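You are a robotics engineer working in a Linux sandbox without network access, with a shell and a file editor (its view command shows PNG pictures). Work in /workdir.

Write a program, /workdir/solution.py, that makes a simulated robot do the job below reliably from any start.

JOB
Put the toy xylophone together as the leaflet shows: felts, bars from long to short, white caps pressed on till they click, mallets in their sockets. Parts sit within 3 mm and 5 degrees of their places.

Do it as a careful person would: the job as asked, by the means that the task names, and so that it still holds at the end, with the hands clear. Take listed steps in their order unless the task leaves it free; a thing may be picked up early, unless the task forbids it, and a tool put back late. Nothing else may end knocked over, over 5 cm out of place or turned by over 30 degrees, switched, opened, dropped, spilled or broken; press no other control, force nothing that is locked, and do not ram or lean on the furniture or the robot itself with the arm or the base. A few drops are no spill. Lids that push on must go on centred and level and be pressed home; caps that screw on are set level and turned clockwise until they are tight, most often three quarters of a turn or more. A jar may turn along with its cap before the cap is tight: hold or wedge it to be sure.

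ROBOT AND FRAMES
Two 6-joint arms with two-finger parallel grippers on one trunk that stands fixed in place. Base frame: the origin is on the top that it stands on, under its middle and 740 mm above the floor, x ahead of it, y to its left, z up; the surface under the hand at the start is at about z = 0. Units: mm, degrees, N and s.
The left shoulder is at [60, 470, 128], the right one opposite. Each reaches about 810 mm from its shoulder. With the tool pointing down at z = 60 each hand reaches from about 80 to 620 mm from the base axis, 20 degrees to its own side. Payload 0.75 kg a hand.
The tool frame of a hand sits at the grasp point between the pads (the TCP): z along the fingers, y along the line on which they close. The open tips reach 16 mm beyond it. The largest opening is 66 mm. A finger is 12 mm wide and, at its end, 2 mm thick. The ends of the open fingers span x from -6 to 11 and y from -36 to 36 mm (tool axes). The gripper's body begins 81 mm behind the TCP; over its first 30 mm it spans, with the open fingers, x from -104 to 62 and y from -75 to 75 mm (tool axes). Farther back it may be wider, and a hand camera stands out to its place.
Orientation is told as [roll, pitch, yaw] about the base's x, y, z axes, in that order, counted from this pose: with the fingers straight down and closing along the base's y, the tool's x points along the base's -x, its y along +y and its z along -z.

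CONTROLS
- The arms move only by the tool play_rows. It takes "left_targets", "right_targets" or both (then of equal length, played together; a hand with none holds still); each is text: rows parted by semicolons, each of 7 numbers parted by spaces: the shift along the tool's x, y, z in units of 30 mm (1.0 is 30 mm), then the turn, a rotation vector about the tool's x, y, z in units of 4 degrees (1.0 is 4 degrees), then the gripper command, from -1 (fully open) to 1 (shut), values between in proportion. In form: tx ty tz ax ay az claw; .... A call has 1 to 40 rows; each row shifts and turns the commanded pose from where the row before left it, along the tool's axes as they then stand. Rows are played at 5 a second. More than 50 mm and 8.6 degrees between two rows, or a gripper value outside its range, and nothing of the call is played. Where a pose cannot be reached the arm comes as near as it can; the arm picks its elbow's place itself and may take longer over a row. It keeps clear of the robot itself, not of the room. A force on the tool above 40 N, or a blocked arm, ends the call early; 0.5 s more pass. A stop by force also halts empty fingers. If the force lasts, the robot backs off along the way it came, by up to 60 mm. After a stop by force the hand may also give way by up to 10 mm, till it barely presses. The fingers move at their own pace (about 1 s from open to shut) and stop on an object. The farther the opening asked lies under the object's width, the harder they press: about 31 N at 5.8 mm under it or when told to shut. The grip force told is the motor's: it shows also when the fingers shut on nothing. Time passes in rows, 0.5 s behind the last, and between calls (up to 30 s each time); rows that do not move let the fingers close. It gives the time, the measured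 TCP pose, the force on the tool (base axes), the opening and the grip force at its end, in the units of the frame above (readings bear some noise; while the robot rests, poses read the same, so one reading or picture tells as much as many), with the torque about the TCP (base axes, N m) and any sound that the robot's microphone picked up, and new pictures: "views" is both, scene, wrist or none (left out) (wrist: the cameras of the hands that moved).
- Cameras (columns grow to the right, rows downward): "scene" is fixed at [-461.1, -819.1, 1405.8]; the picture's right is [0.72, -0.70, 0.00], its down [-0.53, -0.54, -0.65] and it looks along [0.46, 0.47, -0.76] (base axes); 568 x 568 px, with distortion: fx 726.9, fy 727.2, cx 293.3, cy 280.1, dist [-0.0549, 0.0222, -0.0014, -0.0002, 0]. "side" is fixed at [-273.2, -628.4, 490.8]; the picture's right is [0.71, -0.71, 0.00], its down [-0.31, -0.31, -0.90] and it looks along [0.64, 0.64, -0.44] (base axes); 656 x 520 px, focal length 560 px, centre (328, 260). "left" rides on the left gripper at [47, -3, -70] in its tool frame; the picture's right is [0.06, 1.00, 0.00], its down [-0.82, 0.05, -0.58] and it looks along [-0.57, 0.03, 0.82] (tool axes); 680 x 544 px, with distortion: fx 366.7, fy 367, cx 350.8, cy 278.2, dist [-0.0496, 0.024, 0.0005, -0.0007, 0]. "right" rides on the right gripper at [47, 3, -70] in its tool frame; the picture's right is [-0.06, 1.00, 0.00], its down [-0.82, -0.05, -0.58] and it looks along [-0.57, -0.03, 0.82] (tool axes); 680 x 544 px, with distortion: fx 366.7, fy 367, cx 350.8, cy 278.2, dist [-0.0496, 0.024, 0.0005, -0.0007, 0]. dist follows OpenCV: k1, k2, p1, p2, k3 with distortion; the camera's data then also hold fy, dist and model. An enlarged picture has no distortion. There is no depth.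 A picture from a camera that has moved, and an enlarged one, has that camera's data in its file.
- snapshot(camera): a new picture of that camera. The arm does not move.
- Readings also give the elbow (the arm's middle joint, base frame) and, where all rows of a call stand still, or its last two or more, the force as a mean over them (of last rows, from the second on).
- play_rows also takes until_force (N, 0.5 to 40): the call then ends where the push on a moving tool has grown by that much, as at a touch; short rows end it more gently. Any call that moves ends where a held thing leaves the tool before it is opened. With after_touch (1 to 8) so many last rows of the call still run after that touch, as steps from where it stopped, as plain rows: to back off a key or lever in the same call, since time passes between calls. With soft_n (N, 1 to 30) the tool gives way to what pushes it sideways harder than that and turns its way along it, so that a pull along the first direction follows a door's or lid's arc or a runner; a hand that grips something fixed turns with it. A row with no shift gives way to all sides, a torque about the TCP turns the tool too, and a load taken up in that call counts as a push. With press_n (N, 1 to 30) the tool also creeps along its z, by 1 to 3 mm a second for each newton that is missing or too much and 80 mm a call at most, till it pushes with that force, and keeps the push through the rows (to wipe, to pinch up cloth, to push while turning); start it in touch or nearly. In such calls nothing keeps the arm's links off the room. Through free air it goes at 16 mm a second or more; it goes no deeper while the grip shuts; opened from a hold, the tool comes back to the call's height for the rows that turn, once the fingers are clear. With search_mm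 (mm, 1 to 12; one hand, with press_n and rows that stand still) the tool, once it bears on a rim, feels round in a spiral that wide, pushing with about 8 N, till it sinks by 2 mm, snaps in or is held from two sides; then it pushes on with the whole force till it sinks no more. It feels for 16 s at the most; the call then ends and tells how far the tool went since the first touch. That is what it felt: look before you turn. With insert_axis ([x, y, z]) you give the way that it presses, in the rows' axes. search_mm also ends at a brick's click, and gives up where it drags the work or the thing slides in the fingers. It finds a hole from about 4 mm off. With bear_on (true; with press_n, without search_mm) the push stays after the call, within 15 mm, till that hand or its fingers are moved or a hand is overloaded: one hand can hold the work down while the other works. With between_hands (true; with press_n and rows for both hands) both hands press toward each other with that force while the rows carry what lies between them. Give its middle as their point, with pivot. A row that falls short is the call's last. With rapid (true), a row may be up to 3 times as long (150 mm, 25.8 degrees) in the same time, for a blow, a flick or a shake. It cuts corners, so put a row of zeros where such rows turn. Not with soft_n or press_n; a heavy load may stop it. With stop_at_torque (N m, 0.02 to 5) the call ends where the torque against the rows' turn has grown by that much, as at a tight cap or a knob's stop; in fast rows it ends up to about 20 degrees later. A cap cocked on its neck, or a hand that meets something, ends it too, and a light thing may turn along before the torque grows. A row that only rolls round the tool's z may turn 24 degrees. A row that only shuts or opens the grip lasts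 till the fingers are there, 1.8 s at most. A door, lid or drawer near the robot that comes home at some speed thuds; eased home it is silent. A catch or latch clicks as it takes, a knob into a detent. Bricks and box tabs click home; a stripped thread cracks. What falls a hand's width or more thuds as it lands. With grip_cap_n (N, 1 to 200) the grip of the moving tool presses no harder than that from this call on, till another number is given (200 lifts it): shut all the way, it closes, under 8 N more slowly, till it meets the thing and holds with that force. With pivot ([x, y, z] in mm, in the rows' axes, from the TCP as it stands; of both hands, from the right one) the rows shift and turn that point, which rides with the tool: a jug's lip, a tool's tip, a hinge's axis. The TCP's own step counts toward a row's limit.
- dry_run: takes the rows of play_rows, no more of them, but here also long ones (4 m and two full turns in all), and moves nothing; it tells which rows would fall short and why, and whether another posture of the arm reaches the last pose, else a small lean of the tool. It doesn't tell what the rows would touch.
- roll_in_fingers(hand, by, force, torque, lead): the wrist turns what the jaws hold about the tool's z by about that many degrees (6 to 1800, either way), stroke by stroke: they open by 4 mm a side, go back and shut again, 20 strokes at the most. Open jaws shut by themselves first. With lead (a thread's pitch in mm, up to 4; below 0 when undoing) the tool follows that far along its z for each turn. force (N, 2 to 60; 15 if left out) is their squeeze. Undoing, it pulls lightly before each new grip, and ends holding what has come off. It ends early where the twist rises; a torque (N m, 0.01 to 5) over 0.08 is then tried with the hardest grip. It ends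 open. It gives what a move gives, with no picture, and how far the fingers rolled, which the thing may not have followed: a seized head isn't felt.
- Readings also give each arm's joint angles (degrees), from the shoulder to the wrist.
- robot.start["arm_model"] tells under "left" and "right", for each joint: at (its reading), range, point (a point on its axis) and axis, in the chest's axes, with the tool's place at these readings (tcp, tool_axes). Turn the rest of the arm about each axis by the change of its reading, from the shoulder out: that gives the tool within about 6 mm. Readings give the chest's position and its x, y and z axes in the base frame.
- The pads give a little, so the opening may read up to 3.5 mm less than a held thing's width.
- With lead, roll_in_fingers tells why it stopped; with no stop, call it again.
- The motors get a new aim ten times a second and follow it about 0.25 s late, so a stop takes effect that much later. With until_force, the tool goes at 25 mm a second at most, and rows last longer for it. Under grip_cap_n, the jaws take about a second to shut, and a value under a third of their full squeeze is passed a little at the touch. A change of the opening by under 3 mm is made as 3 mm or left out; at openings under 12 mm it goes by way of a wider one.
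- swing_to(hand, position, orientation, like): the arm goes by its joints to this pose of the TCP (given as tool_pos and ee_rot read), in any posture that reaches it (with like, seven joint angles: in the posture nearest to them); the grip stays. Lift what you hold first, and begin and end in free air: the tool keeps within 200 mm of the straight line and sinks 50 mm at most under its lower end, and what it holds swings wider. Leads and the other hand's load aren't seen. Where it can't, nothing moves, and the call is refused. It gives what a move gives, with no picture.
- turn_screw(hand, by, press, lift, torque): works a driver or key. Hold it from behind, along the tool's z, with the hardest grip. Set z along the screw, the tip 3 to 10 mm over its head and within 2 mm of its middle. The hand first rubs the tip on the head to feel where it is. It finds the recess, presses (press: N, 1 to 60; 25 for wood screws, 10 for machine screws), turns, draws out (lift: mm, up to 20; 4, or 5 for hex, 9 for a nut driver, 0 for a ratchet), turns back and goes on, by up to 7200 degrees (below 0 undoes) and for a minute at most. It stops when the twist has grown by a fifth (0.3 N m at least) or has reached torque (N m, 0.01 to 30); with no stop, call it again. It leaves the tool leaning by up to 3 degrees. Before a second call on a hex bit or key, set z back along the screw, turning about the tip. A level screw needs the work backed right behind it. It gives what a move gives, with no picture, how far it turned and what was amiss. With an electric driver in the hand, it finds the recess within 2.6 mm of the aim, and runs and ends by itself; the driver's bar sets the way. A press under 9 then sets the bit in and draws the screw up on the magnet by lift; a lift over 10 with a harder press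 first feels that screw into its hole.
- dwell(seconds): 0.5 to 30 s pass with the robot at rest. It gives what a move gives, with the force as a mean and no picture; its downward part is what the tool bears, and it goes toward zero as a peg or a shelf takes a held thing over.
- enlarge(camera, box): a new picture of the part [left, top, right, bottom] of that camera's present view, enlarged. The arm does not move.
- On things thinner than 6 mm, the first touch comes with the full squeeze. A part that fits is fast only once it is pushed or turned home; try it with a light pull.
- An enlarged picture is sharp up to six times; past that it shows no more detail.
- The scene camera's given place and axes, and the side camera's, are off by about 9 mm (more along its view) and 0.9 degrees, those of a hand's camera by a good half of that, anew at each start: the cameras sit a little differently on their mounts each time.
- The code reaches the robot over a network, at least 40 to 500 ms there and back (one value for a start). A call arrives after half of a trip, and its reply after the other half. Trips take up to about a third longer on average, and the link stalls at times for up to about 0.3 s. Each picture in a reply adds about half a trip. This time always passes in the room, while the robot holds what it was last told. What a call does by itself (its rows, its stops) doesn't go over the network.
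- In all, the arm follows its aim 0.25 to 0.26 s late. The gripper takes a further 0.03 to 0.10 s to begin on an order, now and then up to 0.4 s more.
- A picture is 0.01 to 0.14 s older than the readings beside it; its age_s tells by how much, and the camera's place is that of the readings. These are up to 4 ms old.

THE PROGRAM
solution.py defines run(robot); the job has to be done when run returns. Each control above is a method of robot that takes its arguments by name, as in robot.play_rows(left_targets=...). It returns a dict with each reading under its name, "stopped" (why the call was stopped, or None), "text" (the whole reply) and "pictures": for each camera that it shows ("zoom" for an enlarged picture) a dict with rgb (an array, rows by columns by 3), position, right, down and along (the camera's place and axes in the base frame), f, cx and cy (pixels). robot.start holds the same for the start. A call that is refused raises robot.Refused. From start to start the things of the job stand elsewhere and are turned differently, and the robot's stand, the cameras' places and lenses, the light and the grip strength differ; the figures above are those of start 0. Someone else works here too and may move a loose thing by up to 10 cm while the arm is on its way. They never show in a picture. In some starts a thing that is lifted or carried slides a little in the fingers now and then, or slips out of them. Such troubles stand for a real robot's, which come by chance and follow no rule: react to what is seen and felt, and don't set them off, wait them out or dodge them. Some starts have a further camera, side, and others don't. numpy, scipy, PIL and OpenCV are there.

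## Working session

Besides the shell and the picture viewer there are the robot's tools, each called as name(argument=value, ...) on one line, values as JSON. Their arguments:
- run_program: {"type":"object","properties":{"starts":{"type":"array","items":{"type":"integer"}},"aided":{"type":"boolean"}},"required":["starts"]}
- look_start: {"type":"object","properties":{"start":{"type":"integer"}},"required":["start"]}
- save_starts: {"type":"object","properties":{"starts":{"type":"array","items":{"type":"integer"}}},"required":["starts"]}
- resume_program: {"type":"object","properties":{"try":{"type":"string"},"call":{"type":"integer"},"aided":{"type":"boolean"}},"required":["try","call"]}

Start 0 reads:
t: 0.0
left_tool_pos: [319.4, 149.0, 216.6]
left_ee_rot: [0.6, 0.6, -0.3]
left_force: [-0.9, 0.3, 0.5]
left_wrist_torque: [0.05, 0.02, -0.01]
left_grip_width: 66.0
left_gripper_force: 0.0
left_joint angles: [51.0, 11.0, 0.0, 78.1, 0.1, 91.8, 50.7]
left_elbow: [133.1, 380.1, 411.1]
right_tool_pos: [325.8, -134.6, 216.0]
right_ee_rot: [-0.7, 0.6, 0.2]
right_force: [-0.4, 0.2, -1.2]
right_wrist_torque: [0.0, 0.01, 0.0]
right_grip_width: 66.0
right_gripper_force: 0.0
right_joint angles: [51.6, 14.3, 0.0, 73.5, 0.0, 93.2, 51.4]
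right_elbow: [141.9, -366.8, 403.9]
chest position: [0.2, 0.1, 127.9]
chest axes: [[1.0, -0.0004, 0.0], [0.0004, 1.0, 0.0], [0.0, 0.0, 1.0]]
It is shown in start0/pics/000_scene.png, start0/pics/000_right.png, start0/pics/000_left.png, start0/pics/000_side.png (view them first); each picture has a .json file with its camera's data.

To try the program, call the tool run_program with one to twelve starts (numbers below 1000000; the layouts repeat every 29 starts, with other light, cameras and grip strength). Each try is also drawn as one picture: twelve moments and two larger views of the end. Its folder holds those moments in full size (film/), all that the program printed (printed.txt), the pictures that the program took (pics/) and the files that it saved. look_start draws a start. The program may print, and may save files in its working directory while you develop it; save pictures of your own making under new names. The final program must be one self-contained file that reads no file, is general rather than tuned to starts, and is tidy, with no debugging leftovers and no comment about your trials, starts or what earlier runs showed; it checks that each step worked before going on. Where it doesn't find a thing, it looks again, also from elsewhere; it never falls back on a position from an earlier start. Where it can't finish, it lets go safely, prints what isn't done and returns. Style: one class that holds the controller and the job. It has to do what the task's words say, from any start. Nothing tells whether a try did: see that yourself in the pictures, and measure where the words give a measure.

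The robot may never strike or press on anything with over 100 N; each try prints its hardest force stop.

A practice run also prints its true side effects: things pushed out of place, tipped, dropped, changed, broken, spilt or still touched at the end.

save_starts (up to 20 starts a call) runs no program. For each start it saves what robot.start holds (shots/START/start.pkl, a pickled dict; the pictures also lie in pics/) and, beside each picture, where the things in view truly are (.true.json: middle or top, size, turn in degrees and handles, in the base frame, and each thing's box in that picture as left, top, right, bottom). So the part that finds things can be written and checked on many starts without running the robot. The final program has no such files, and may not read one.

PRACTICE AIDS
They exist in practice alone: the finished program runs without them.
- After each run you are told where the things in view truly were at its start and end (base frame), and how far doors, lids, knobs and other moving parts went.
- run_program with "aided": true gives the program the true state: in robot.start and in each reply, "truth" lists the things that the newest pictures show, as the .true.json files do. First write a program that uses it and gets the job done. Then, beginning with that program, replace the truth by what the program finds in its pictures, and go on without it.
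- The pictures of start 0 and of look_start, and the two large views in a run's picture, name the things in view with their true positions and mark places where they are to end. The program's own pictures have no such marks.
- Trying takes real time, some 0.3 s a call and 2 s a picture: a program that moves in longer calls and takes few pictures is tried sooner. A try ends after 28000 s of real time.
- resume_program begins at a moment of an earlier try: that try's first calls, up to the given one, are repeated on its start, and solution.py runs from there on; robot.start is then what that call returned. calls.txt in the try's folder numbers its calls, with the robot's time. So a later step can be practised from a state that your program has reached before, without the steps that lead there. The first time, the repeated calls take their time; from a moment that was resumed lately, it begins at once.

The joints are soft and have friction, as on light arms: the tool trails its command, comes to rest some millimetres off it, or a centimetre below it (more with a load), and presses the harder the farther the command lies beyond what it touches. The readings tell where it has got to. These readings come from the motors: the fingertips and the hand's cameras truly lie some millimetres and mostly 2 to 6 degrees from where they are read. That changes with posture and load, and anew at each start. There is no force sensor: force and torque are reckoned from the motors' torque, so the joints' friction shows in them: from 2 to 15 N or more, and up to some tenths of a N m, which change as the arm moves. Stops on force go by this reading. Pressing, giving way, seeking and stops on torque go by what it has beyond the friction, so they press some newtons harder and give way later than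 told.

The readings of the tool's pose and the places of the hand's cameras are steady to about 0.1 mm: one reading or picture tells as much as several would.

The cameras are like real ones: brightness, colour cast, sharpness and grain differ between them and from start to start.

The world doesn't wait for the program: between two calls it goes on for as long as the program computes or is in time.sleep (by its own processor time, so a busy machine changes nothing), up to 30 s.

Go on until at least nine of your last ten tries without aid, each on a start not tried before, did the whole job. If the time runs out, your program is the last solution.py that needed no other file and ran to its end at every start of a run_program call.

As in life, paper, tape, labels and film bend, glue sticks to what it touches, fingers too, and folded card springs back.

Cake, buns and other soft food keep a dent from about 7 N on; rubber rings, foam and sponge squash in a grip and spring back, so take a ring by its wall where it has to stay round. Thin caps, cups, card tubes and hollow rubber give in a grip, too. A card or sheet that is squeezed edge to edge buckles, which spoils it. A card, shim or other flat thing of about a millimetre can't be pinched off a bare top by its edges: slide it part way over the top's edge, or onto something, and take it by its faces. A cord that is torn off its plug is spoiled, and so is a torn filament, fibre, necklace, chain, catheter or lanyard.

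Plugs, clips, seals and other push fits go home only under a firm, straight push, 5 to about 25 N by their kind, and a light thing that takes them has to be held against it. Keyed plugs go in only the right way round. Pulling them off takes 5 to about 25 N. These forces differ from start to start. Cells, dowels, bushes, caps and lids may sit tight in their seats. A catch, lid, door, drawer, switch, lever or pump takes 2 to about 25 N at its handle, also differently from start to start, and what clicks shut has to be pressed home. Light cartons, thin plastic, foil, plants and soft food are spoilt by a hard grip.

```bash
cd /workdir; ls -laR . | head -60; nproc; free -g; python3 -c "import sys,numpy,scipy,cv2,PIL; print(sys.version,numpy.__version__,scipy.__version__,cv2.__version__,PIL.__version__)"; for f in start0/pics/*.json; do echo $f; cat $f; echo; done
```

```text
.:
total 16
drwxr-xr-x  4 agent agent 4096 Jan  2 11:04 .
drwxr-xr-x 22 root  root  4096 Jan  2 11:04 ..
drwxr-xr-x  2 agent agent 4096 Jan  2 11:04 pics
drwxr-xr-x  3 agent agent 4096 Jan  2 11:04 start0

./pics:
total 8
drwxr-xr-x 2 agent agent 4096 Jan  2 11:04 .
drwxr-xr-x 4 agent agent 4096 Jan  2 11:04 ..

./start0:
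total 12
drwxr-xr-x 3 agent agent 4096 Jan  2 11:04 .
drwxr-xr-x 4 agent agent 4096 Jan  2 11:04 ..
drwxr-xr-x 2 agent agent 4096 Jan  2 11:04 pics

./start0/pics:
total 1980
drwxr-xr-x 2 agent agent   4096 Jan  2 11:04 .
drwxr-xr-x 3 agent agent   4096 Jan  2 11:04 ..
-rw-r--r-- 1 agent agent    271 Jan  1  1970 000_left.json
-rw-r--r-- 1 agent agent 410996 Jan  1  1970 000_left.png
-rw-r--r-- 1 agent agent    276 Jan  1  1970 000_right.json
-rw-r--r-- 1 agent agent 517209 Jan  1  1970 000_right.png
-rw-r--r-- 1 agent agent    275 Jan  1  1970 000_scene.json
-rw-r--r-- 1 agent agent 518732 Jan  1  1970 000_scene.png
-rw-r--r-- 1 agent agent    197 Jan  1  1970 000_side.json
-rw-r--r-- 1 agent agent 545690 Jan  1  1970 000_side.png
2
               total        used        free      shared  buff/cache   available
Mem:               3           0           3           0           0           3
Swap:              0           0           0
3.13.15 (main, Aug  5 2026, 12:25:43) [GCC 15.3.0] 2.3.5 1.16.1 4.12.0 12.3.0
start0/pics/000_left.json
{"position": [273.0, 146.5, 286.3], "right": [-0.0554, 0.9984, 0.011], "down": [0.822, 0.0394, 0.5682], "along": [0.5668, 0.0405, -0.8229], "f": 366.7, "cx": 350.8, "cy": 278.2, "fy": 367.0, "dist": [-0.0496, 0.024, 0.0005, -0.0007, 0], "model": "radial", "age_s": 0.127}
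start0/pics/000_right.json
{"position": [279.2, -131.0, 287.4], "right": [0.0549, 0.9984, -0.0139], "down": [0.8221, -0.0373, 0.5681], "along": [0.5666, -0.0426, -0.8228], "f": 366.7, "cx": 350.8, "cy": 278.2, "fy": 367.0, "dist": [-0.0496, 0.024, 0.0005, -0.0007, 0], "model": "radial", "age_s": 0.104}
start0/pics/000_scene.json
{"position": [-461.1, -819.1, 1405.8], "right": [0.718, -0.6961, 0.0], "down": [-0.5262, -0.5427, -0.6547], "along": [0.4557, 0.47, -0.7559], "f": 726.9, "cx": 293.3, "cy": 280.1, "fy": 727.2, "dist": [-0.0549, 0.0222, -0.0014, -0.0002, 0], "model": "radial", "age_s": 0.115}
start0/pics/000_side.json
{"position": [-273.2, -628.4, 490.8], "right": [0.7061, -0.7081, 0.0], "down": [-0.3083, -0.3075, -0.9002], "along": [0.6374, 0.6357, -0.4354], "f": 559.5, "cx": 328.0, "cy": 260.0, "age_s": 0.118}
```

View /workdir/start0/pics/000_scene.png

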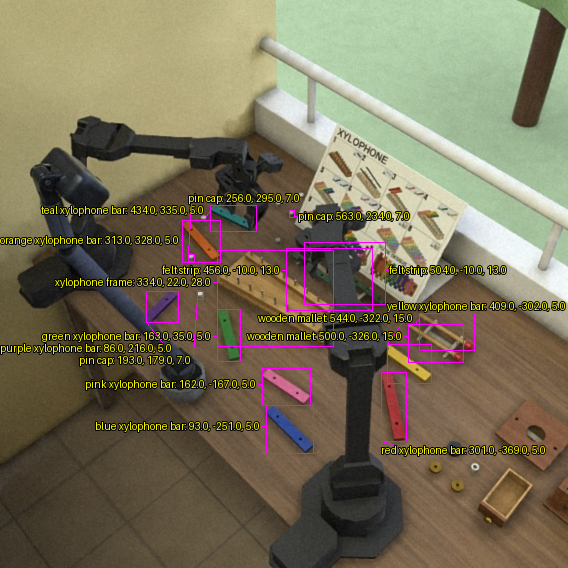

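View /workdir/start0/pics/000_right.png

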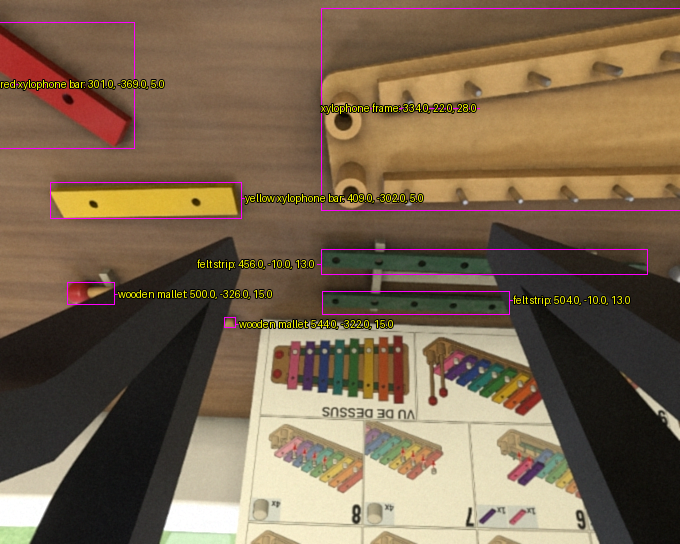

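View /workdir/start0/pics/000_left.png

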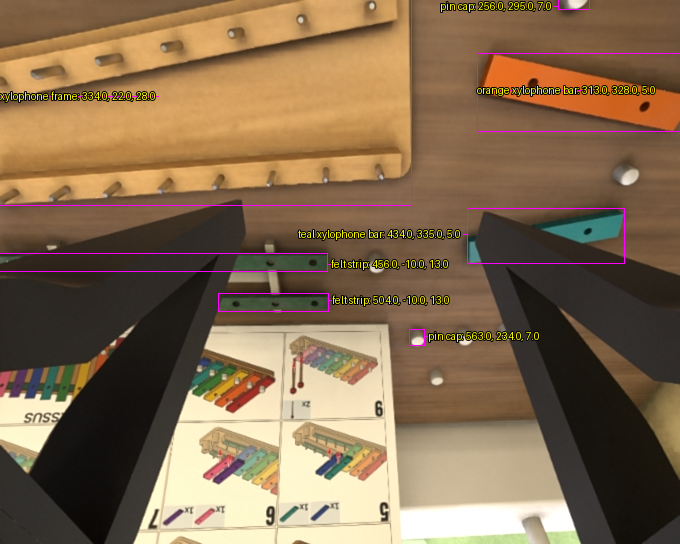

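View /workdir/start0/pics/000_side.png

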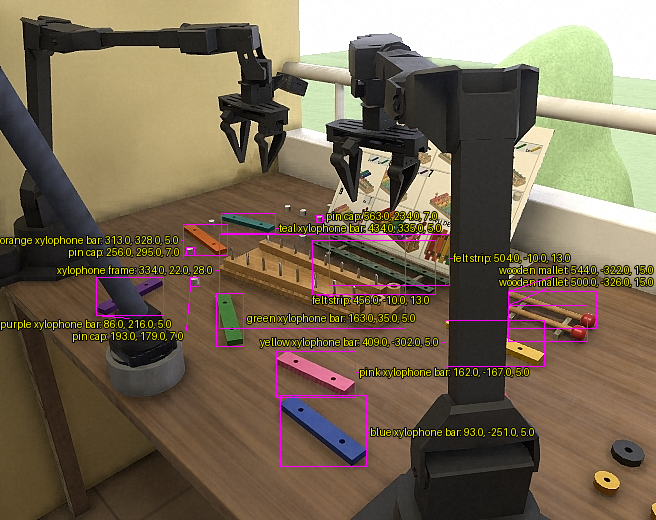

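save_starts(starts=[0,1,2,3,4,5,6,7,8,9,10,11,12,13,14])

```text
shots/0: start.pkl, pics/000_scene.true.json, pics/000_right.true.json, pics/000_left.true.json, pics/000_side.true.json
shots/1: start.pkl, pics/000_scene.true.json, pics/000_right.true.json, pics/000_left.true.json, pics/000_side.true.json
shots/2: start.pkl, pics/000_scene.true.json, pics/000_right.true.json, pics/000_left.true.json, pics/000_side.true.json
shots/3: start.pkl, pics/000_scene.true.json, pics/000_right.true.json, pics/000_left.true.json, pics/000_side.true.json
shots/4: start.pkl, pics/000_scene.true.json, pics/000_right.true.json, pics/000_left.true.json, pics/000_side.true.json
shots/5: start.pkl, pics/000_scene.true.json, pics/000_right.true.json, pics/000_left.true.json, pics/000_side.true.json
shots/6: start.pkl, pics/000_scene.true.json, pics/000_right.true.json, pics/000_left.true.json, pics/000_side.true.json
shots/7: start.pkl, pics/000_scene.true.json, pics/000_right.true.json, pics/000_left.true.json, pics/000_side.true.json
shots/8: start.pkl, pics/000_scene.true.json, pics/000_right.true.json, pics/000_left.true.json, pics/000_side.true.json
shots/9: start.pkl, pics/000_scene.true.json, pics/000_right.true.json, pics/000_left.true.json, pics/000_side.true.json
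shots/10: start.pkl, pics/000_scene.true.json, pics/000_right.true.json, pics/000_left.true.json, pics/000_side.true.json
shots/11: start.pkl, pics/000_scene.true.json, pics/000_right.true.json, pics/000_left.true.json, pics/000_side.true.json
shots/12: start.pkl, pics/000_scene.true.json, pics/000_right.true.json, pics/000_left.true.json, pics/000_side.true.json
shots/13: start.pkl, pics/000_scene.true.json, pics/000_right.true.json, pics/000_left.true.json, pics/000_side.true.json
shots/14: start.pkl, pics/000_scene.true.json, pics/000_right.true.json, pics/000_left.true.json, pics/000_side.true.json
```

save_starts(starts=[15,16,17,18,19,20,21,22,23,24,25,26,27,28])

```text
shots/15: start.pkl, pics/000_scene.true.json, pics/000_right.true.json, pics/000_left.true.json, pics/000_side.true.json
shots/16: start.pkl, pics/000_scene.true.json, pics/000_right.true.json, pics/000_left.true.json, pics/000_side.true.json
shots/17: start.pkl, pics/000_scene.true.json, pics/000_right.true.json, pics/000_left.true.json, pics/000_side.true.json
shots/18: start.pkl, pics/000_scene.true.json, pics/000_right.true.json, pics/000_left.true.json, pics/000_side.true.json
shots/19: start.pkl, pics/000_scene.true.json, pics/000_right.true.json, pics/000_left.true.json, pics/000_side.true.json
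shots/20: start.pkl, pics/000_scene.true.json, pics/000_right.true.json, pics/000_left.true.json, pics/000_side.true.json
shots/21: start.pkl, pics/000_scene.true.json, pics/000_right.true.json, pics/000_left.true.json, pics/000_side.true.json
shots/22: start.pkl, pics/000_scene.true.json, pics/000_right.true.json, pics/000_left.true.json, pics/000_side.true.json
shots/23: start.pkl, pics/000_scene.true.json, pics/000_right.true.json, pics/000_left.true.json, pics/000_side.true.json
shots/24: start.pkl, pics/000_scene.true.json, pics/000_right.true.json, pics/000_left.true.json, pics/000_side.true.json
shots/25: start.pkl, pics/000_scene.true.json, pics/000_right.true.json, pics/000_left.true.json, pics/000_side.true.json
shots/26: start.pkl, pics/000_scene.true.json, pics/000_right.true.json, pics/000_left.true.json, pics/000_side.true.json
shots/27: start.pkl, pics/000_scene.true.json, pics/000_right.true.json, pics/000_left.true.json, pics/000_side.true.json
shots/28: start.pkl, pics/000_scene.true.json, pics/000_right.true.json, pics/000_left.true.json, pics/000_side.true.json
```

```bash
cd /workdir; ls shots/0/pics; for f in shots/0/pics/*scene.true.json shots/0/pics/*left.true.json; do echo $f; cat $f; echo; done; python3 -c "
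import pickle
d=pickle.load(open('shots/0/start.pkl','rb'))
for k,v in d.items():
    if k=='pictures':
        for c,p in v.items(): print(c,{a:(b if a!='rgb' else b.shape) for a,b in p.items()})
    else: print(k,':',v)
"
```

```text
000_left.json
000_left.png
000_left.true.json
000_right.json
000_right.png
000_right.true.json
000_scene.json
000_scene.png
000_scene.true.json
000_side.json
000_side.png
000_side.true.json
shots/0/pics/000_scene.true.json
{"time_s": 0.0, "things": [{"name": "xylophone frame", "centre": [334.0, 22.0, 28.0], "size": [348.0, 131.0, 55.0], "yaw": -83.0, "tilt": 0, "foot_top_z": [0.0, 55.0], "box": [217, 250, 333, 346]}, {"name": "felt strip", "centre": [456.0, -10.0, 13.0], "size": [292.0, 16.0, 5.0], "yaw": -90.0, "tilt": 0, "foot_top_z": [10.0, 15.0], "box": [286, 248, 372, 310]}, {"name": "felt strip", "centre": [504.0, -10.0, 13.0], "size": [292.0, 16.0, 5.0], "yaw": -90.0, "tilt": 0, "foot_top_z": [10.0, 15.0], "box": [304, 242, 385, 304]}, {"name": "red xylophone bar", "centre": [301.0, -369.0, 5.0], "size": [170.0, 24.0, 10.0], "yaw": 51.0, "tilt": 0, "foot_top_z": [0.0, 10.0], "box": [381, 372, 406, 441]}, {"name": "orange xylophone bar", "centre": [313.0, 328.0, 5.0], "size": [160.0, 24.0, 10.0], "yaw": 82.0, "tilt": 0, "foot_top_z": [0.0, 10.0], "box": [182, 220, 220, 262]}, {"name": "yellow xylophone bar", "centre": [409.0, -302.0, 5.0], "size": [151.0, 24.0, 10.0], "yaw": -87.0, "tilt": 0, "foot_top_z": [0.0, 10.0], "box": [387, 344, 431, 383]}, {"name": "green xylophone bar", "centre": [163.0, 35.0, 5.0], "size": [147.0, 24.0, 10.0], "yaw": 62.0, "tilt": 0, "foot_top_z": [0.0, 10.0], "box": [217, 309, 240, 361]}, {"name": "teal xylophone bar", "centre": [434.0, 335.0, 5.0], "size": [139.0, 24.0, 10.0], "yaw": -77.0, "tilt": 0, "foot_top_z":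 [0.0, 10.0], "box": [210, 205, 256, 231]}, {"name": "blue xylophone bar", "centre": [93.0, -251.0, 5.0], "size": [131.0, 24.0, 10.0], "yaw": -92.0, "tilt": 0, "foot_top_z": [0.0, 10.0], "box": [266, 405, 313, 453]}, {"name": "purple xylophone bar", "centre": [86.0, 216.0, 5.0], "size": [124.0, 24.0, 10.0], "yaw": 12.0, "tilt": 0, "foot_top_z": [0.0, 10.0], "box": [146, 291, 178, 322]}, {"name": "pink xylophone bar", "centre": [162.0, -167.0, 5.0], "size": [120.0, 24.0, 10.0], "yaw": 98.0, "tilt": 0, "foot_top_z": [0.0, 10.0], "box": [262, 368, 310, 405]}, {"name": "wooden mallet", "centre": [500.0, -326.0, 15.0], "size": [22.0, 22.0, 152.0], "yaw": -175.0, "tilt": 90, "foot_top_z": [2.0, 28.0], "box": [408, 324, 463, 362]}, {"name": "wooden mallet", "centre": [544.0, -322.0, 15.0], "size": [22.0, 22.0, 152.0], "yaw": 5.0, "tilt": 90, "foot_top_z": [2.0, 28.0], "box": [419, 313, 474, 350]}, {"name": "pin cap", "centre": [563.0, 234.0, 7.0], "size": [14.0, 14.0, 14.0], "yaw": -103.0, "tilt": 0, "foot_top_z": [0.0, 14.0], "box": [289, 210, 294, 217]}, {"name": "pin cap", "centre": [256.0, 295.0, 7.0], "size": [14.0, 14.0, 14.0], "yaw": -41.0, "tilt": 0, "foot_top_z": [0.0, 14.0], "box": [188, 254, 194, 261]}, {"name": "pin cap", "centre": [193.0, 179.0, 7.0], "size": [14.0, 14.0, 14.0], "yaw": 136.0, "tilt": 0, "foot_top_z": [0.0, 14.0], "box": [197, 291, 203, 299]}]}
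shots/0/pics/000_left.true.json
{"time_s": 0.0, "things": [{"name": "xylophone frame", "centre": [334.0, 22.0, 28.0], "size": [348.0, 131.0, 55.0], "yaw": -83.0, "tilt": 0, "foot_top_z": [0.0, 55.0], "box": [-5, -7, 411, 205]}, {"name": "felt strip", "centre": [456.0, -10.0, 13.0], "size": [292.0, 16.0, 5.0], "yaw": -90.0, "tilt": 0, "foot_top_z": [10.0, 15.0], "box": [-2, 253, 327, 271]}, {"name": "felt strip", "centre": [504.0, -10.0, 13.0], "size": [292.0, 16.0, 5.0], "yaw": -90.0, "tilt": 0, "foot_top_z": [10.0, 15.0], "box": [218, 293, 328, 311]}, {"name": "red xylophone bar", "centre": [301.0, -369.0, 5.0], "size": [170.0, 24.0, 10.0], "yaw": 51.0, "tilt": 0, "foot_top_z": [0.0, 10.0]}, {"name": "orange xylophone bar", "centre": [313.0, 328.0, 5.0], "size": [160.0, 24.0, 10.0], "yaw": 82.0, "tilt": 0, "foot_top_z": [0.0, 10.0], "box": [477, 53, 695, 131]}, {"name": "yellow xylophone bar", "centre": [409.0, -302.0, 5.0], "size": [151.0, 24.0, 10.0], "yaw": -87.0, "tilt": 0, "foot_top_z": [0.0, 10.0]}, {"name": "green xylophone bar", "centre": [163.0, 35.0, 5.0], "size": [147.0, 24.0, 10.0], "yaw": 62.0, "tilt": 0, "foot_top_z": [0.0, 10.0]}, {"name": "teal xylophone bar", "centre": [434.0, 335.0, 5.0], "size": [139.0, 24.0, 10.0], "yaw": -77.0, "tilt": 0, "foot_top_z": [0.0, 10.0], "box": [467, 208, 624, 263]}, {"name": "blue xylophone bar", "centre": [93.0, -251.0, 5.0], "size": [131.0, 24.0, 10.0], "yaw": -92.0, "tilt": 0, "foot_top_z": [0.0, 10.0]}, {"name": "purple xylophone bar", "centre": [86.0, 216.0, 5.0], "size": [124.0, 24.0, 10.0], "yaw": 12.0, "tilt": 0, "foot_top_z": [0.0, 10.0]}, {"name": "pink xylophone bar", "centre": [162.0, -167.0, 5.0], "size": [120.0, 24.0, 10.0], "yaw": 98.0, "tilt": 0, "foot_top_z": [0.0, 10.0]}, {"name": "wooden mallet", "centre":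 [500.0, -326.0, 15.0], "size": [22.0, 22.0, 152.0], "yaw": -175.0, "tilt": 90, "foot_top_z": [2.0, 28.0]}, {"name": "wooden mallet", "centre": [544.0, -322.0, 15.0], "size": [22.0, 22.0, 152.0], "yaw": 5.0, "tilt": 90, "foot_top_z": [2.0, 28.0]}, {"name": "pin cap", "centre": [563.0, 234.0, 7.0], "size": [14.0, 14.0, 14.0], "yaw": -103.0, "tilt": 0, "foot_top_z": [0.0, 14.0], "box": [409, 329, 424, 345]}, {"name": "pin cap", "centre": [256.0, 295.0, 7.0], "size": [14.0, 14.0, 14.0], "yaw": -41.0, "tilt": 0, "foot_top_z": [0.0, 14.0], "box": [558, -4, 589, 9]}, {"name": "pin cap", "centre": [193.0, 179.0, 7.0], "size": [14.0, 14.0, 14.0], "yaw": 136.0, "tilt": 0, "foot_top_z": [0.0, 14.0]}]}
stopped : None
text : t: 0.0
left_tool_pos: [319.4, 149.0, 216.6]
left_ee_rot: [0.6, 0.6, -0.3]
left_force: [-0.9, 0.3, 0.5]
left_wrist_torque: [0.05, 0.02, -0.01]
left_grip_width: 66.0
left_gripper_force: 0.0
left_joint angles: [51.0, 11.0, 0.0, 78.1, 0.1, 91.8, 50.7]
left_elbow: [133.1, 380.1, 411.1]
right_tool_pos: [325.8, -134.6, 216.0]
right_ee_rot: [-0.7, 0.6, 0.2]
right_force: [-0.4, 0.2, -1.2]
right_wrist_torque: [0.0, 0.01, 0.0]
right_grip_width: 66.0
right_gripper_force: 0.0
right_joint angles: [51.6, 14.3, 0.0, 73.5, 0.0, 93.2, 51.4]
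right_elbow: [141.9, -366.8, 403.9]
chest position: [0.2, 0.1, 127.9]
chest axes: [[1.0, -0.0004, 0.0], [0.0004, 1.0, 0.0], [0.0, 0.0, 1.0]]
t : 0.0
left_tool_pos : [319.4, 149.0, 216.6]
left_ee_rot : [0.6, 0.6, -0.3]
left_force : [-0.9, 0.3, 0.5]
left_wrist_torque : [0.05, 0.02, -0.01]
left_grip_width : 66.0
left_gripper_force : 0.0
left_joint angles : [51.0, 11.0, 0.0, 78.1, 0.1, 91.8, 50.7]
left_elbow : [133.1, 380.1, 411.1]
right_tool_pos : [325.8, -134.6, 216.0]
right_ee_rot : [-0.7, 0.6, 0.2]
right_force : [-0.4, 0.2, -1.2]
right_wrist_torque : [0.0, 0.01, 0.0]
right_grip_width : 66.0
right_gripper_force : 0.0
right_joint angles : [51.6, 14.3, 0.0, 73.5, 0.0, 93.2, 51.4]
right_elbow : [141.9, -366.8, 403.9]
chest position : [0.2, 0.1, 127.9]
chest axes : [[1.0, -0.0004, 0.0], [0.0004, 1.0, 0.0], [0.0, 0.0, 1.0]]
scene {'position': array([-461.1, -819.1, 1405.8]), 'right': array([ 0.718 , -0.6961,  0.    ]), 'down': array([-0.5262, -0.5427, -0.6547]), 'along': array([ 0.4557,  0.47  , -0.7559]), 'f': 726.9, 'cx': 293.3, 'cy': 280.1, 'fy': 727.2, 'dist': array([-0.0549,  0.0222, -0.0014, -0.0002,  0.    ]), 'model': 'radial', 'age_s': 0.115, 'rgb': (568, 568, 3)}
right {'position': array([ 279.2, -131. ,  287.4]), 'right': array([ 0.0549,  0.9984, -0.0139]), 'down': array([ 0.8221, -0.0373,  0.5681]), 'along': array([ 0.5666, -0.0426, -0.8228]), 'f': 366.7, 'cx': 350.8, 'cy': 278.2, 'fy': 367.0, 'dist': array([-0.0496,  0.024 ,  0.0005, -0.0007,  0.    ]), 'model': 'radial', 'age_s': 0.104, 'rgb': (544, 680, 3)}
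left {'position': array([273. , 146.5, 286.3]), 'right': array([-0.0554,  0.9984,  0.011 ]), 'down': array([0.822 , 0.0394, 0.5682]), 'along': array([ 0.5668,  0.0405, -0.8229]), 'f': 366.7, 'cx': 350.8, 'cy': 278.2, 'fy': 367.0, 'dist': array([-0.0496,  0.024 ,  0.0005, -0.0007,  0.    ]), 'model': 'radial', 'age_s': 0.127, 'rgb': (544, 680, 3)}
side {'position': array([-273.2, -628.4,  490.8]), 'right': array([ 0.7061, -0.7081,  0.    ]), 'down': array([-0.3083, -0.3075, -0.9002]), 'along': array([ 0.6374,  0.6357, -0.4354]), 'f': 559.5, 'cx': 328.0, 'cy': 260.0, 'age_s': 0.118, 'rgb': (520, 656, 3)}
arm_model : {'left': {'at': [51.02, 10.99, 0.0, 78.08, 0.07, 91.81, 50.66], 'range': [[-175.0, 175.0], [-104.0, 70.0], [0.0, 0.0], [2.0, 178.0], [-175.0, 175.0], [-105.0, 126.0], [-175.0, 175.0]], 'point': [[60.0, 470.0, -48.0], [60.0, 470.0, 0.0], [60.0, 470.0, 0.0], [132.8, 380.1, 283.2], [258.6, 224.6, 286.4], [321.5, 146.9, 288.1], [320.3, 148.1, 183.3]], 'axis': [[0.0, 0.0, -1.0], [0.7773, 0.6291, 0.0], [0.0, 0.0, 0.0], [0.7773, 0.6291, 0.0], [-0.629, 0.7772, -0.0162], [0.7774, 0.6291, -0.0013], [0.0107, -0.0112, 0.9999]], 'slides': [False, False, False, False, False, False, False], 'tcp': [319.4, 149.2, 88.3], 'tool_axes': [[-0.9999, 0.0055, 0.0099], [0.0056, 0.9999, 0.0111], [-0.0099, 0.0112, -0.9999]]}, 'right': {'at': [51.63, 14.25, 0.0, 73.53, 0.04, 93.16, 51.36], 'range': [[-175.0, 175.0], [-104.0, 70.0], [0.0, 0.0], [2.0, 178.0], [-175.0, 175.0], [-105.0, 126.0], [-175.0, 175.0]], 'point': [[60.0, -470.0, -48.0], [60.0, -470.0, 0.0], [60.0, -470.0, 0.0], [141.7, -366.8, 276.1], [265.7, -210.1, 283.9], [327.7, -131.8, 287.7], [326.6, -133.1, 183.0]], 'axis': [[0.0, 0.0, 1.0], [-0.784, 0.6207, 0.0], [0.0, 0.0, 0.0], [-0.784, 0.6207, 0.0], [0.6202, 0.7835, 0.0387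], [-0.7841, 0.6207, 0.0006], [-0.0107, -0.0125, -0.9999]], 'slides': [False, False, False, False, False, False, False], 'tcp': [325.7, -134.3, 88.0], 'tool_axes': [[-0.9999, -0.0039, 0.01], [-0.0041, 0.9999, -0.0125], [-0.0099, -0.0125, -0.9999]]}}
```

```bash
cd /workdir; mkdir -p v; python3 -c "
import pickle,cv2,numpy as np
for grp in range(5):
    ims=[]
    for s in range(grp*6,min(29,grp*6+6)):
        d=pickle.load(open(f'shots/{s}/start.pkl','rb'))
        im=d['pictures']['scene']['rgb'][:,:,::-1].copy()
        im=cv2.resize(im,(568,568))
        cv2.putText(im,str(s),(5,25),0,1,(0,0,255),2)
        ims.append(im)
    while len(ims)<6: ims.append(ims[0]*0)
    cv2.imwrite(f'v/sc{grp}.png',np.vstack([np.hstack(ims[:3]),np.hstack(ims[3:])]))
for s in range(29):
    d=pickle.load(open(f'shots/{s}/start.pkl','rb'))
    print(s,[(c,p['rgb'].shape[:2],round(p['f']),np.round(p['position']).tolist()) for c,p in d['pictures'].items()])
"
```

```text
0 [('scene', (568, 568), 727, [-461.0, -819.0, 1406.0]), ('right', (544, 680), 367, [279.0, -131.0, 287.0]), ('left', (544, 680), 367, [273.0, 146.0, 286.0]), ('side', (520, 656), 560, [-273.0, -628.0, 491.0])]
1 [('scene', (568, 568), 467, [972.0, -66.0, 977.0]), ('right', (544, 680), 367, [232.0, -71.0, 346.0]), ('left', (544, 680), 367, [241.0, 204.0, 356.0]), ('side', (520, 656), 684, [100.0, -864.0, 352.0])]
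2 [('scene', (568, 568), 527, [484.0, -726.0, 682.0]), ('right', (544, 680), 367, [241.0, -10.0, 286.0]), ('left', (544, 680), 367, [349.0, 344.0, 344.0]), ('side', (520, 656), 714, [-92.0, -1175.0, 495.0])]
3 [('scene', (568, 568), 500, [1004.0, -315.0, 793.0]), ('right', (544, 680), 367, [305.0, -29.0, 286.0]), ('left', (544, 680), 367, [235.0, 211.0, 357.0]), ('side', (520, 656), 714, [-175.0, -1152.0, 499.0])]
4 [('scene', (568, 568), 727, [-415.0, -764.0, 1492.0]), ('right', (544, 680), 367, [242.0, 1.0, 286.0]), ('left', (544, 680), 367, [247.0, 296.0, 404.0]), ('side', (520, 656), 581, [-355.0, -586.0, 417.0])]
5 [('scene', (568, 568), 727, [-326.0, -1013.0, 1373.0]), ('right', (544, 680), 367, [300.0, -61.0, 286.0]), ('left', (544, 680), 367, [276.0, 263.0, 363.0]), ('side', (520, 656), 714, [287.0, -1249.0, 405.0])]
6 [('scene', (568, 568), 478, [932.0, 570.0, 638.0]), ('right', (544, 680), 367, [305.0, -29.0, 287.0]), ('left', (544, 680), 367, [303.0, 227.0, 311.0]), ('side', (520, 656), 714, [-249.0, -1459.0, 454.0])]
7 [('scene', (568, 568), 457, [923.0, 306.0, 934.0]), ('right', (544, 680), 367, [242.0, -6.0, 286.0]), ('left', (544, 680), 367, [272.0, 269.0, 333.0]), ('side', (520, 656), 714, [-355.0, -1405.0, 717.0])]
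8 [('scene', (568, 568), 497, [14.0, -510.0, 1020.0]), ('right', (544, 680), 367, [349.0, -467.0, 275.0]), ('left', (544, 680), 367, [270.0, 347.0, 378.0]), ('side', (520, 656), 714, [193.0, -962.0, 362.0])]
9 [('scene', (568, 568), 727, [-110.0, -713.0, 1200.0]), ('right', (544, 680), 367, [292.0, -92.0, 286.0]), ('left', (544, 680), 367, [240.0, 206.0, 359.0]), ('side', (520, 656), 714, [322.0, -890.0, 520.0])]
10 [('scene', (568, 568), 727, [-403.0, -995.0, 1456.0]), ('right', (544, 680), 367, [281.0, -125.0, 287.0]), ('left', (544, 680), 367, [329.0, 180.0, 286.0]), ('side', (520, 656), 678, [325.0, -948.0, 481.0])]
11 [('scene', (568, 568), 517, [884.0, -376.0, 868.0]), ('right', (544, 680), 367, [303.0, -39.0, 286.0]), ('left', (544, 680), 367, [258.0, 177.0, 310.0]), ('side', (520, 656), 714, [-42.0, -154.0, 1386.0])]
12 [('scene', (568, 568), 709, [-477.0, -683.0, 899.0]), ('right', (544, 680), 367, [288.0, -106.0, 321.0]), ('left', (544, 680), 367, [269.0, 157.0, 352.0]), ('side', (520, 656), 714, [-270.0, -1449.0, 692.0])]
13 [('scene', (568, 568), 520, [734.0, -544.0, 748.0]), ('right', (544, 680), 367, [227.0, -88.0, 329.0]), ('left', (544, 680), 367, [349.0, 267.0, 286.0]), ('side', (520, 656), 531, [-382.0, -613.0, 462.0])]
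14 [('scene', (568, 568), 519, [887.0, 306.0, 909.0]), ('right', (544, 680), 367, [304.0, -36.0, 286.0]), ('left', (544, 680), 367, [316.0, 204.0, 286.0]), ('side', (520, 656), 654, [-57.0, 3.0, 1102.0])]
15 [('scene', (568, 568), 556, [112.0, -327.0, 976.0]), ('right', (544, 680), 367, [303.0, -43.0, 286.0]), ('left', (544, 680), 367, [277.0, 307.0, 401.0]), ('side', (520, 656), 647, [-297.0, -508.0, 381.0])]
16 [('scene', (568, 568), 459, [-312.0, -317.0, 797.0]), ('right', (544, 680), 367, [241.0, -18.0, 286.0]), ('left', (544, 680), 367, [310.0, 381.0, 311.0]), ('side', (520, 656), 576, [745.0, -537.0, 546.0])]
17 [('scene', (568, 568), 727, [-434.0, -978.0, 1325.0]), ('right', (544, 680), 367, [241.0, -15.0, 286.0]), ('left', (544, 680), 367, [291.0, 244.0, 311.0]), ('side', (520, 656), 714, [1045.0, -827.0, 705.0])]
18 [('scene', (568, 568), 727, [-554.0, -816.0, 1454.0]), ('right', (544, 680), 367, [305.0, -32.0, 286.0]), ('left', (544, 680), 367, [243.0, 201.0, 381.0]), ('side', (520, 656), 637, [434.0, -860.0, 518.0])]
19 [('scene', (568, 568), 638, [-211.0, -771.0, 1088.0]), ('right', (544, 680), 367, [241.0, -13.0, 286.0]), ('left', (544, 680), 367, [261.0, 282.0, 380.0]), ('side', (520, 656), 714, [-311.0, -1436.0, 782.0])]
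20 [('scene', (568, 568), 679, [936.0, -820.0, 923.0]), ('right', (544, 680), 367, [282.0, -122.0, 330.0]), ('left', (544, 680), 367, [329.0, 178.0, 286.0]), ('side', (520, 656), 714, [-600.0, -1310.0, 718.0])]
21 [('scene', (568, 568), 680, [-425.0, -601.0, 1102.0]), ('right', (544, 680), 367, [302.0, -55.0, 286.0]), ('left', (544, 680), 367, [345.0, 277.0, 286.0]), ('side', (520, 656), 681, [438.0, -842.0, 402.0])]
22 [('scene', (568, 568), 446, [821.0, 309.0, 980.0]), ('right', (544, 680), 367, [242.0, -5.0, 286.0]), ('left', (544, 680), 367, [265.0, 277.0, 379.0]), ('side', (520, 656), 636, [-136.0, -782.0, 427.0])]
23 [('scene', (568, 568), 495, [-105.0, -442.0, 955.0]), ('right', (544, 680), 367, [238.0, -44.0, 318.0]), ('left', (544, 680), 367, [281.0, 258.0, 344.0]), ('side', (520, 656), 714, [-262.0, -1097.0, 592.0])]
24 [('scene', (568, 568), 702, [-146.0, -663.0, 1231.0]), ('right', (544, 680), 367, [286.0, -113.0, 313.0]), ('left', (544, 680), 367, [327.0, 184.0, 285.0]), ('side', (520, 656), 714, [576.0, -1226.0, 546.0])]
25 [('scene', (568, 568), 724, [-125.0, -598.0, 1276.0]), ('right', (544, 680), 367, [303.0, -39.0, 286.0]), ('left', (544, 680), 367, [291.0, 302.0, 326.0]), ('side', (520, 656), 618, [-381.0, -563.0, 572.0])]
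26 [('scene', (568, 568), 727, [1162.0, 699.0, 966.0]), ('right', (544, 680), 367, [232.0, -71.0, 345.0]), ('left', (544, 680), 367, [331.0, 231.0, 288.0]), ('side', (520, 656), 714, [-10.0, -893.0, 489.0])]
27 [('scene', (568, 568), 473, [966.0, -278.0, 839.0]), ('right', (544, 680), 367, [289.0, -104.0, 286.0]), ('left', (544, 680), 367, [380.0, 312.0, 282.0]), ('side', (520, 656), 576, [-291.0, -574.0, 480.0])]
28 [('scene', (568, 568), 474, [903.0, -203.0, 861.0]), ('right', (544, 680), 367, [228.0, -84.0, 336.0]), ('left', (544, 680), 367, [268.0, 159.0, 344.0]), ('side', (520, 656), 700, [-653.0, -967.0, 441.0])]
```

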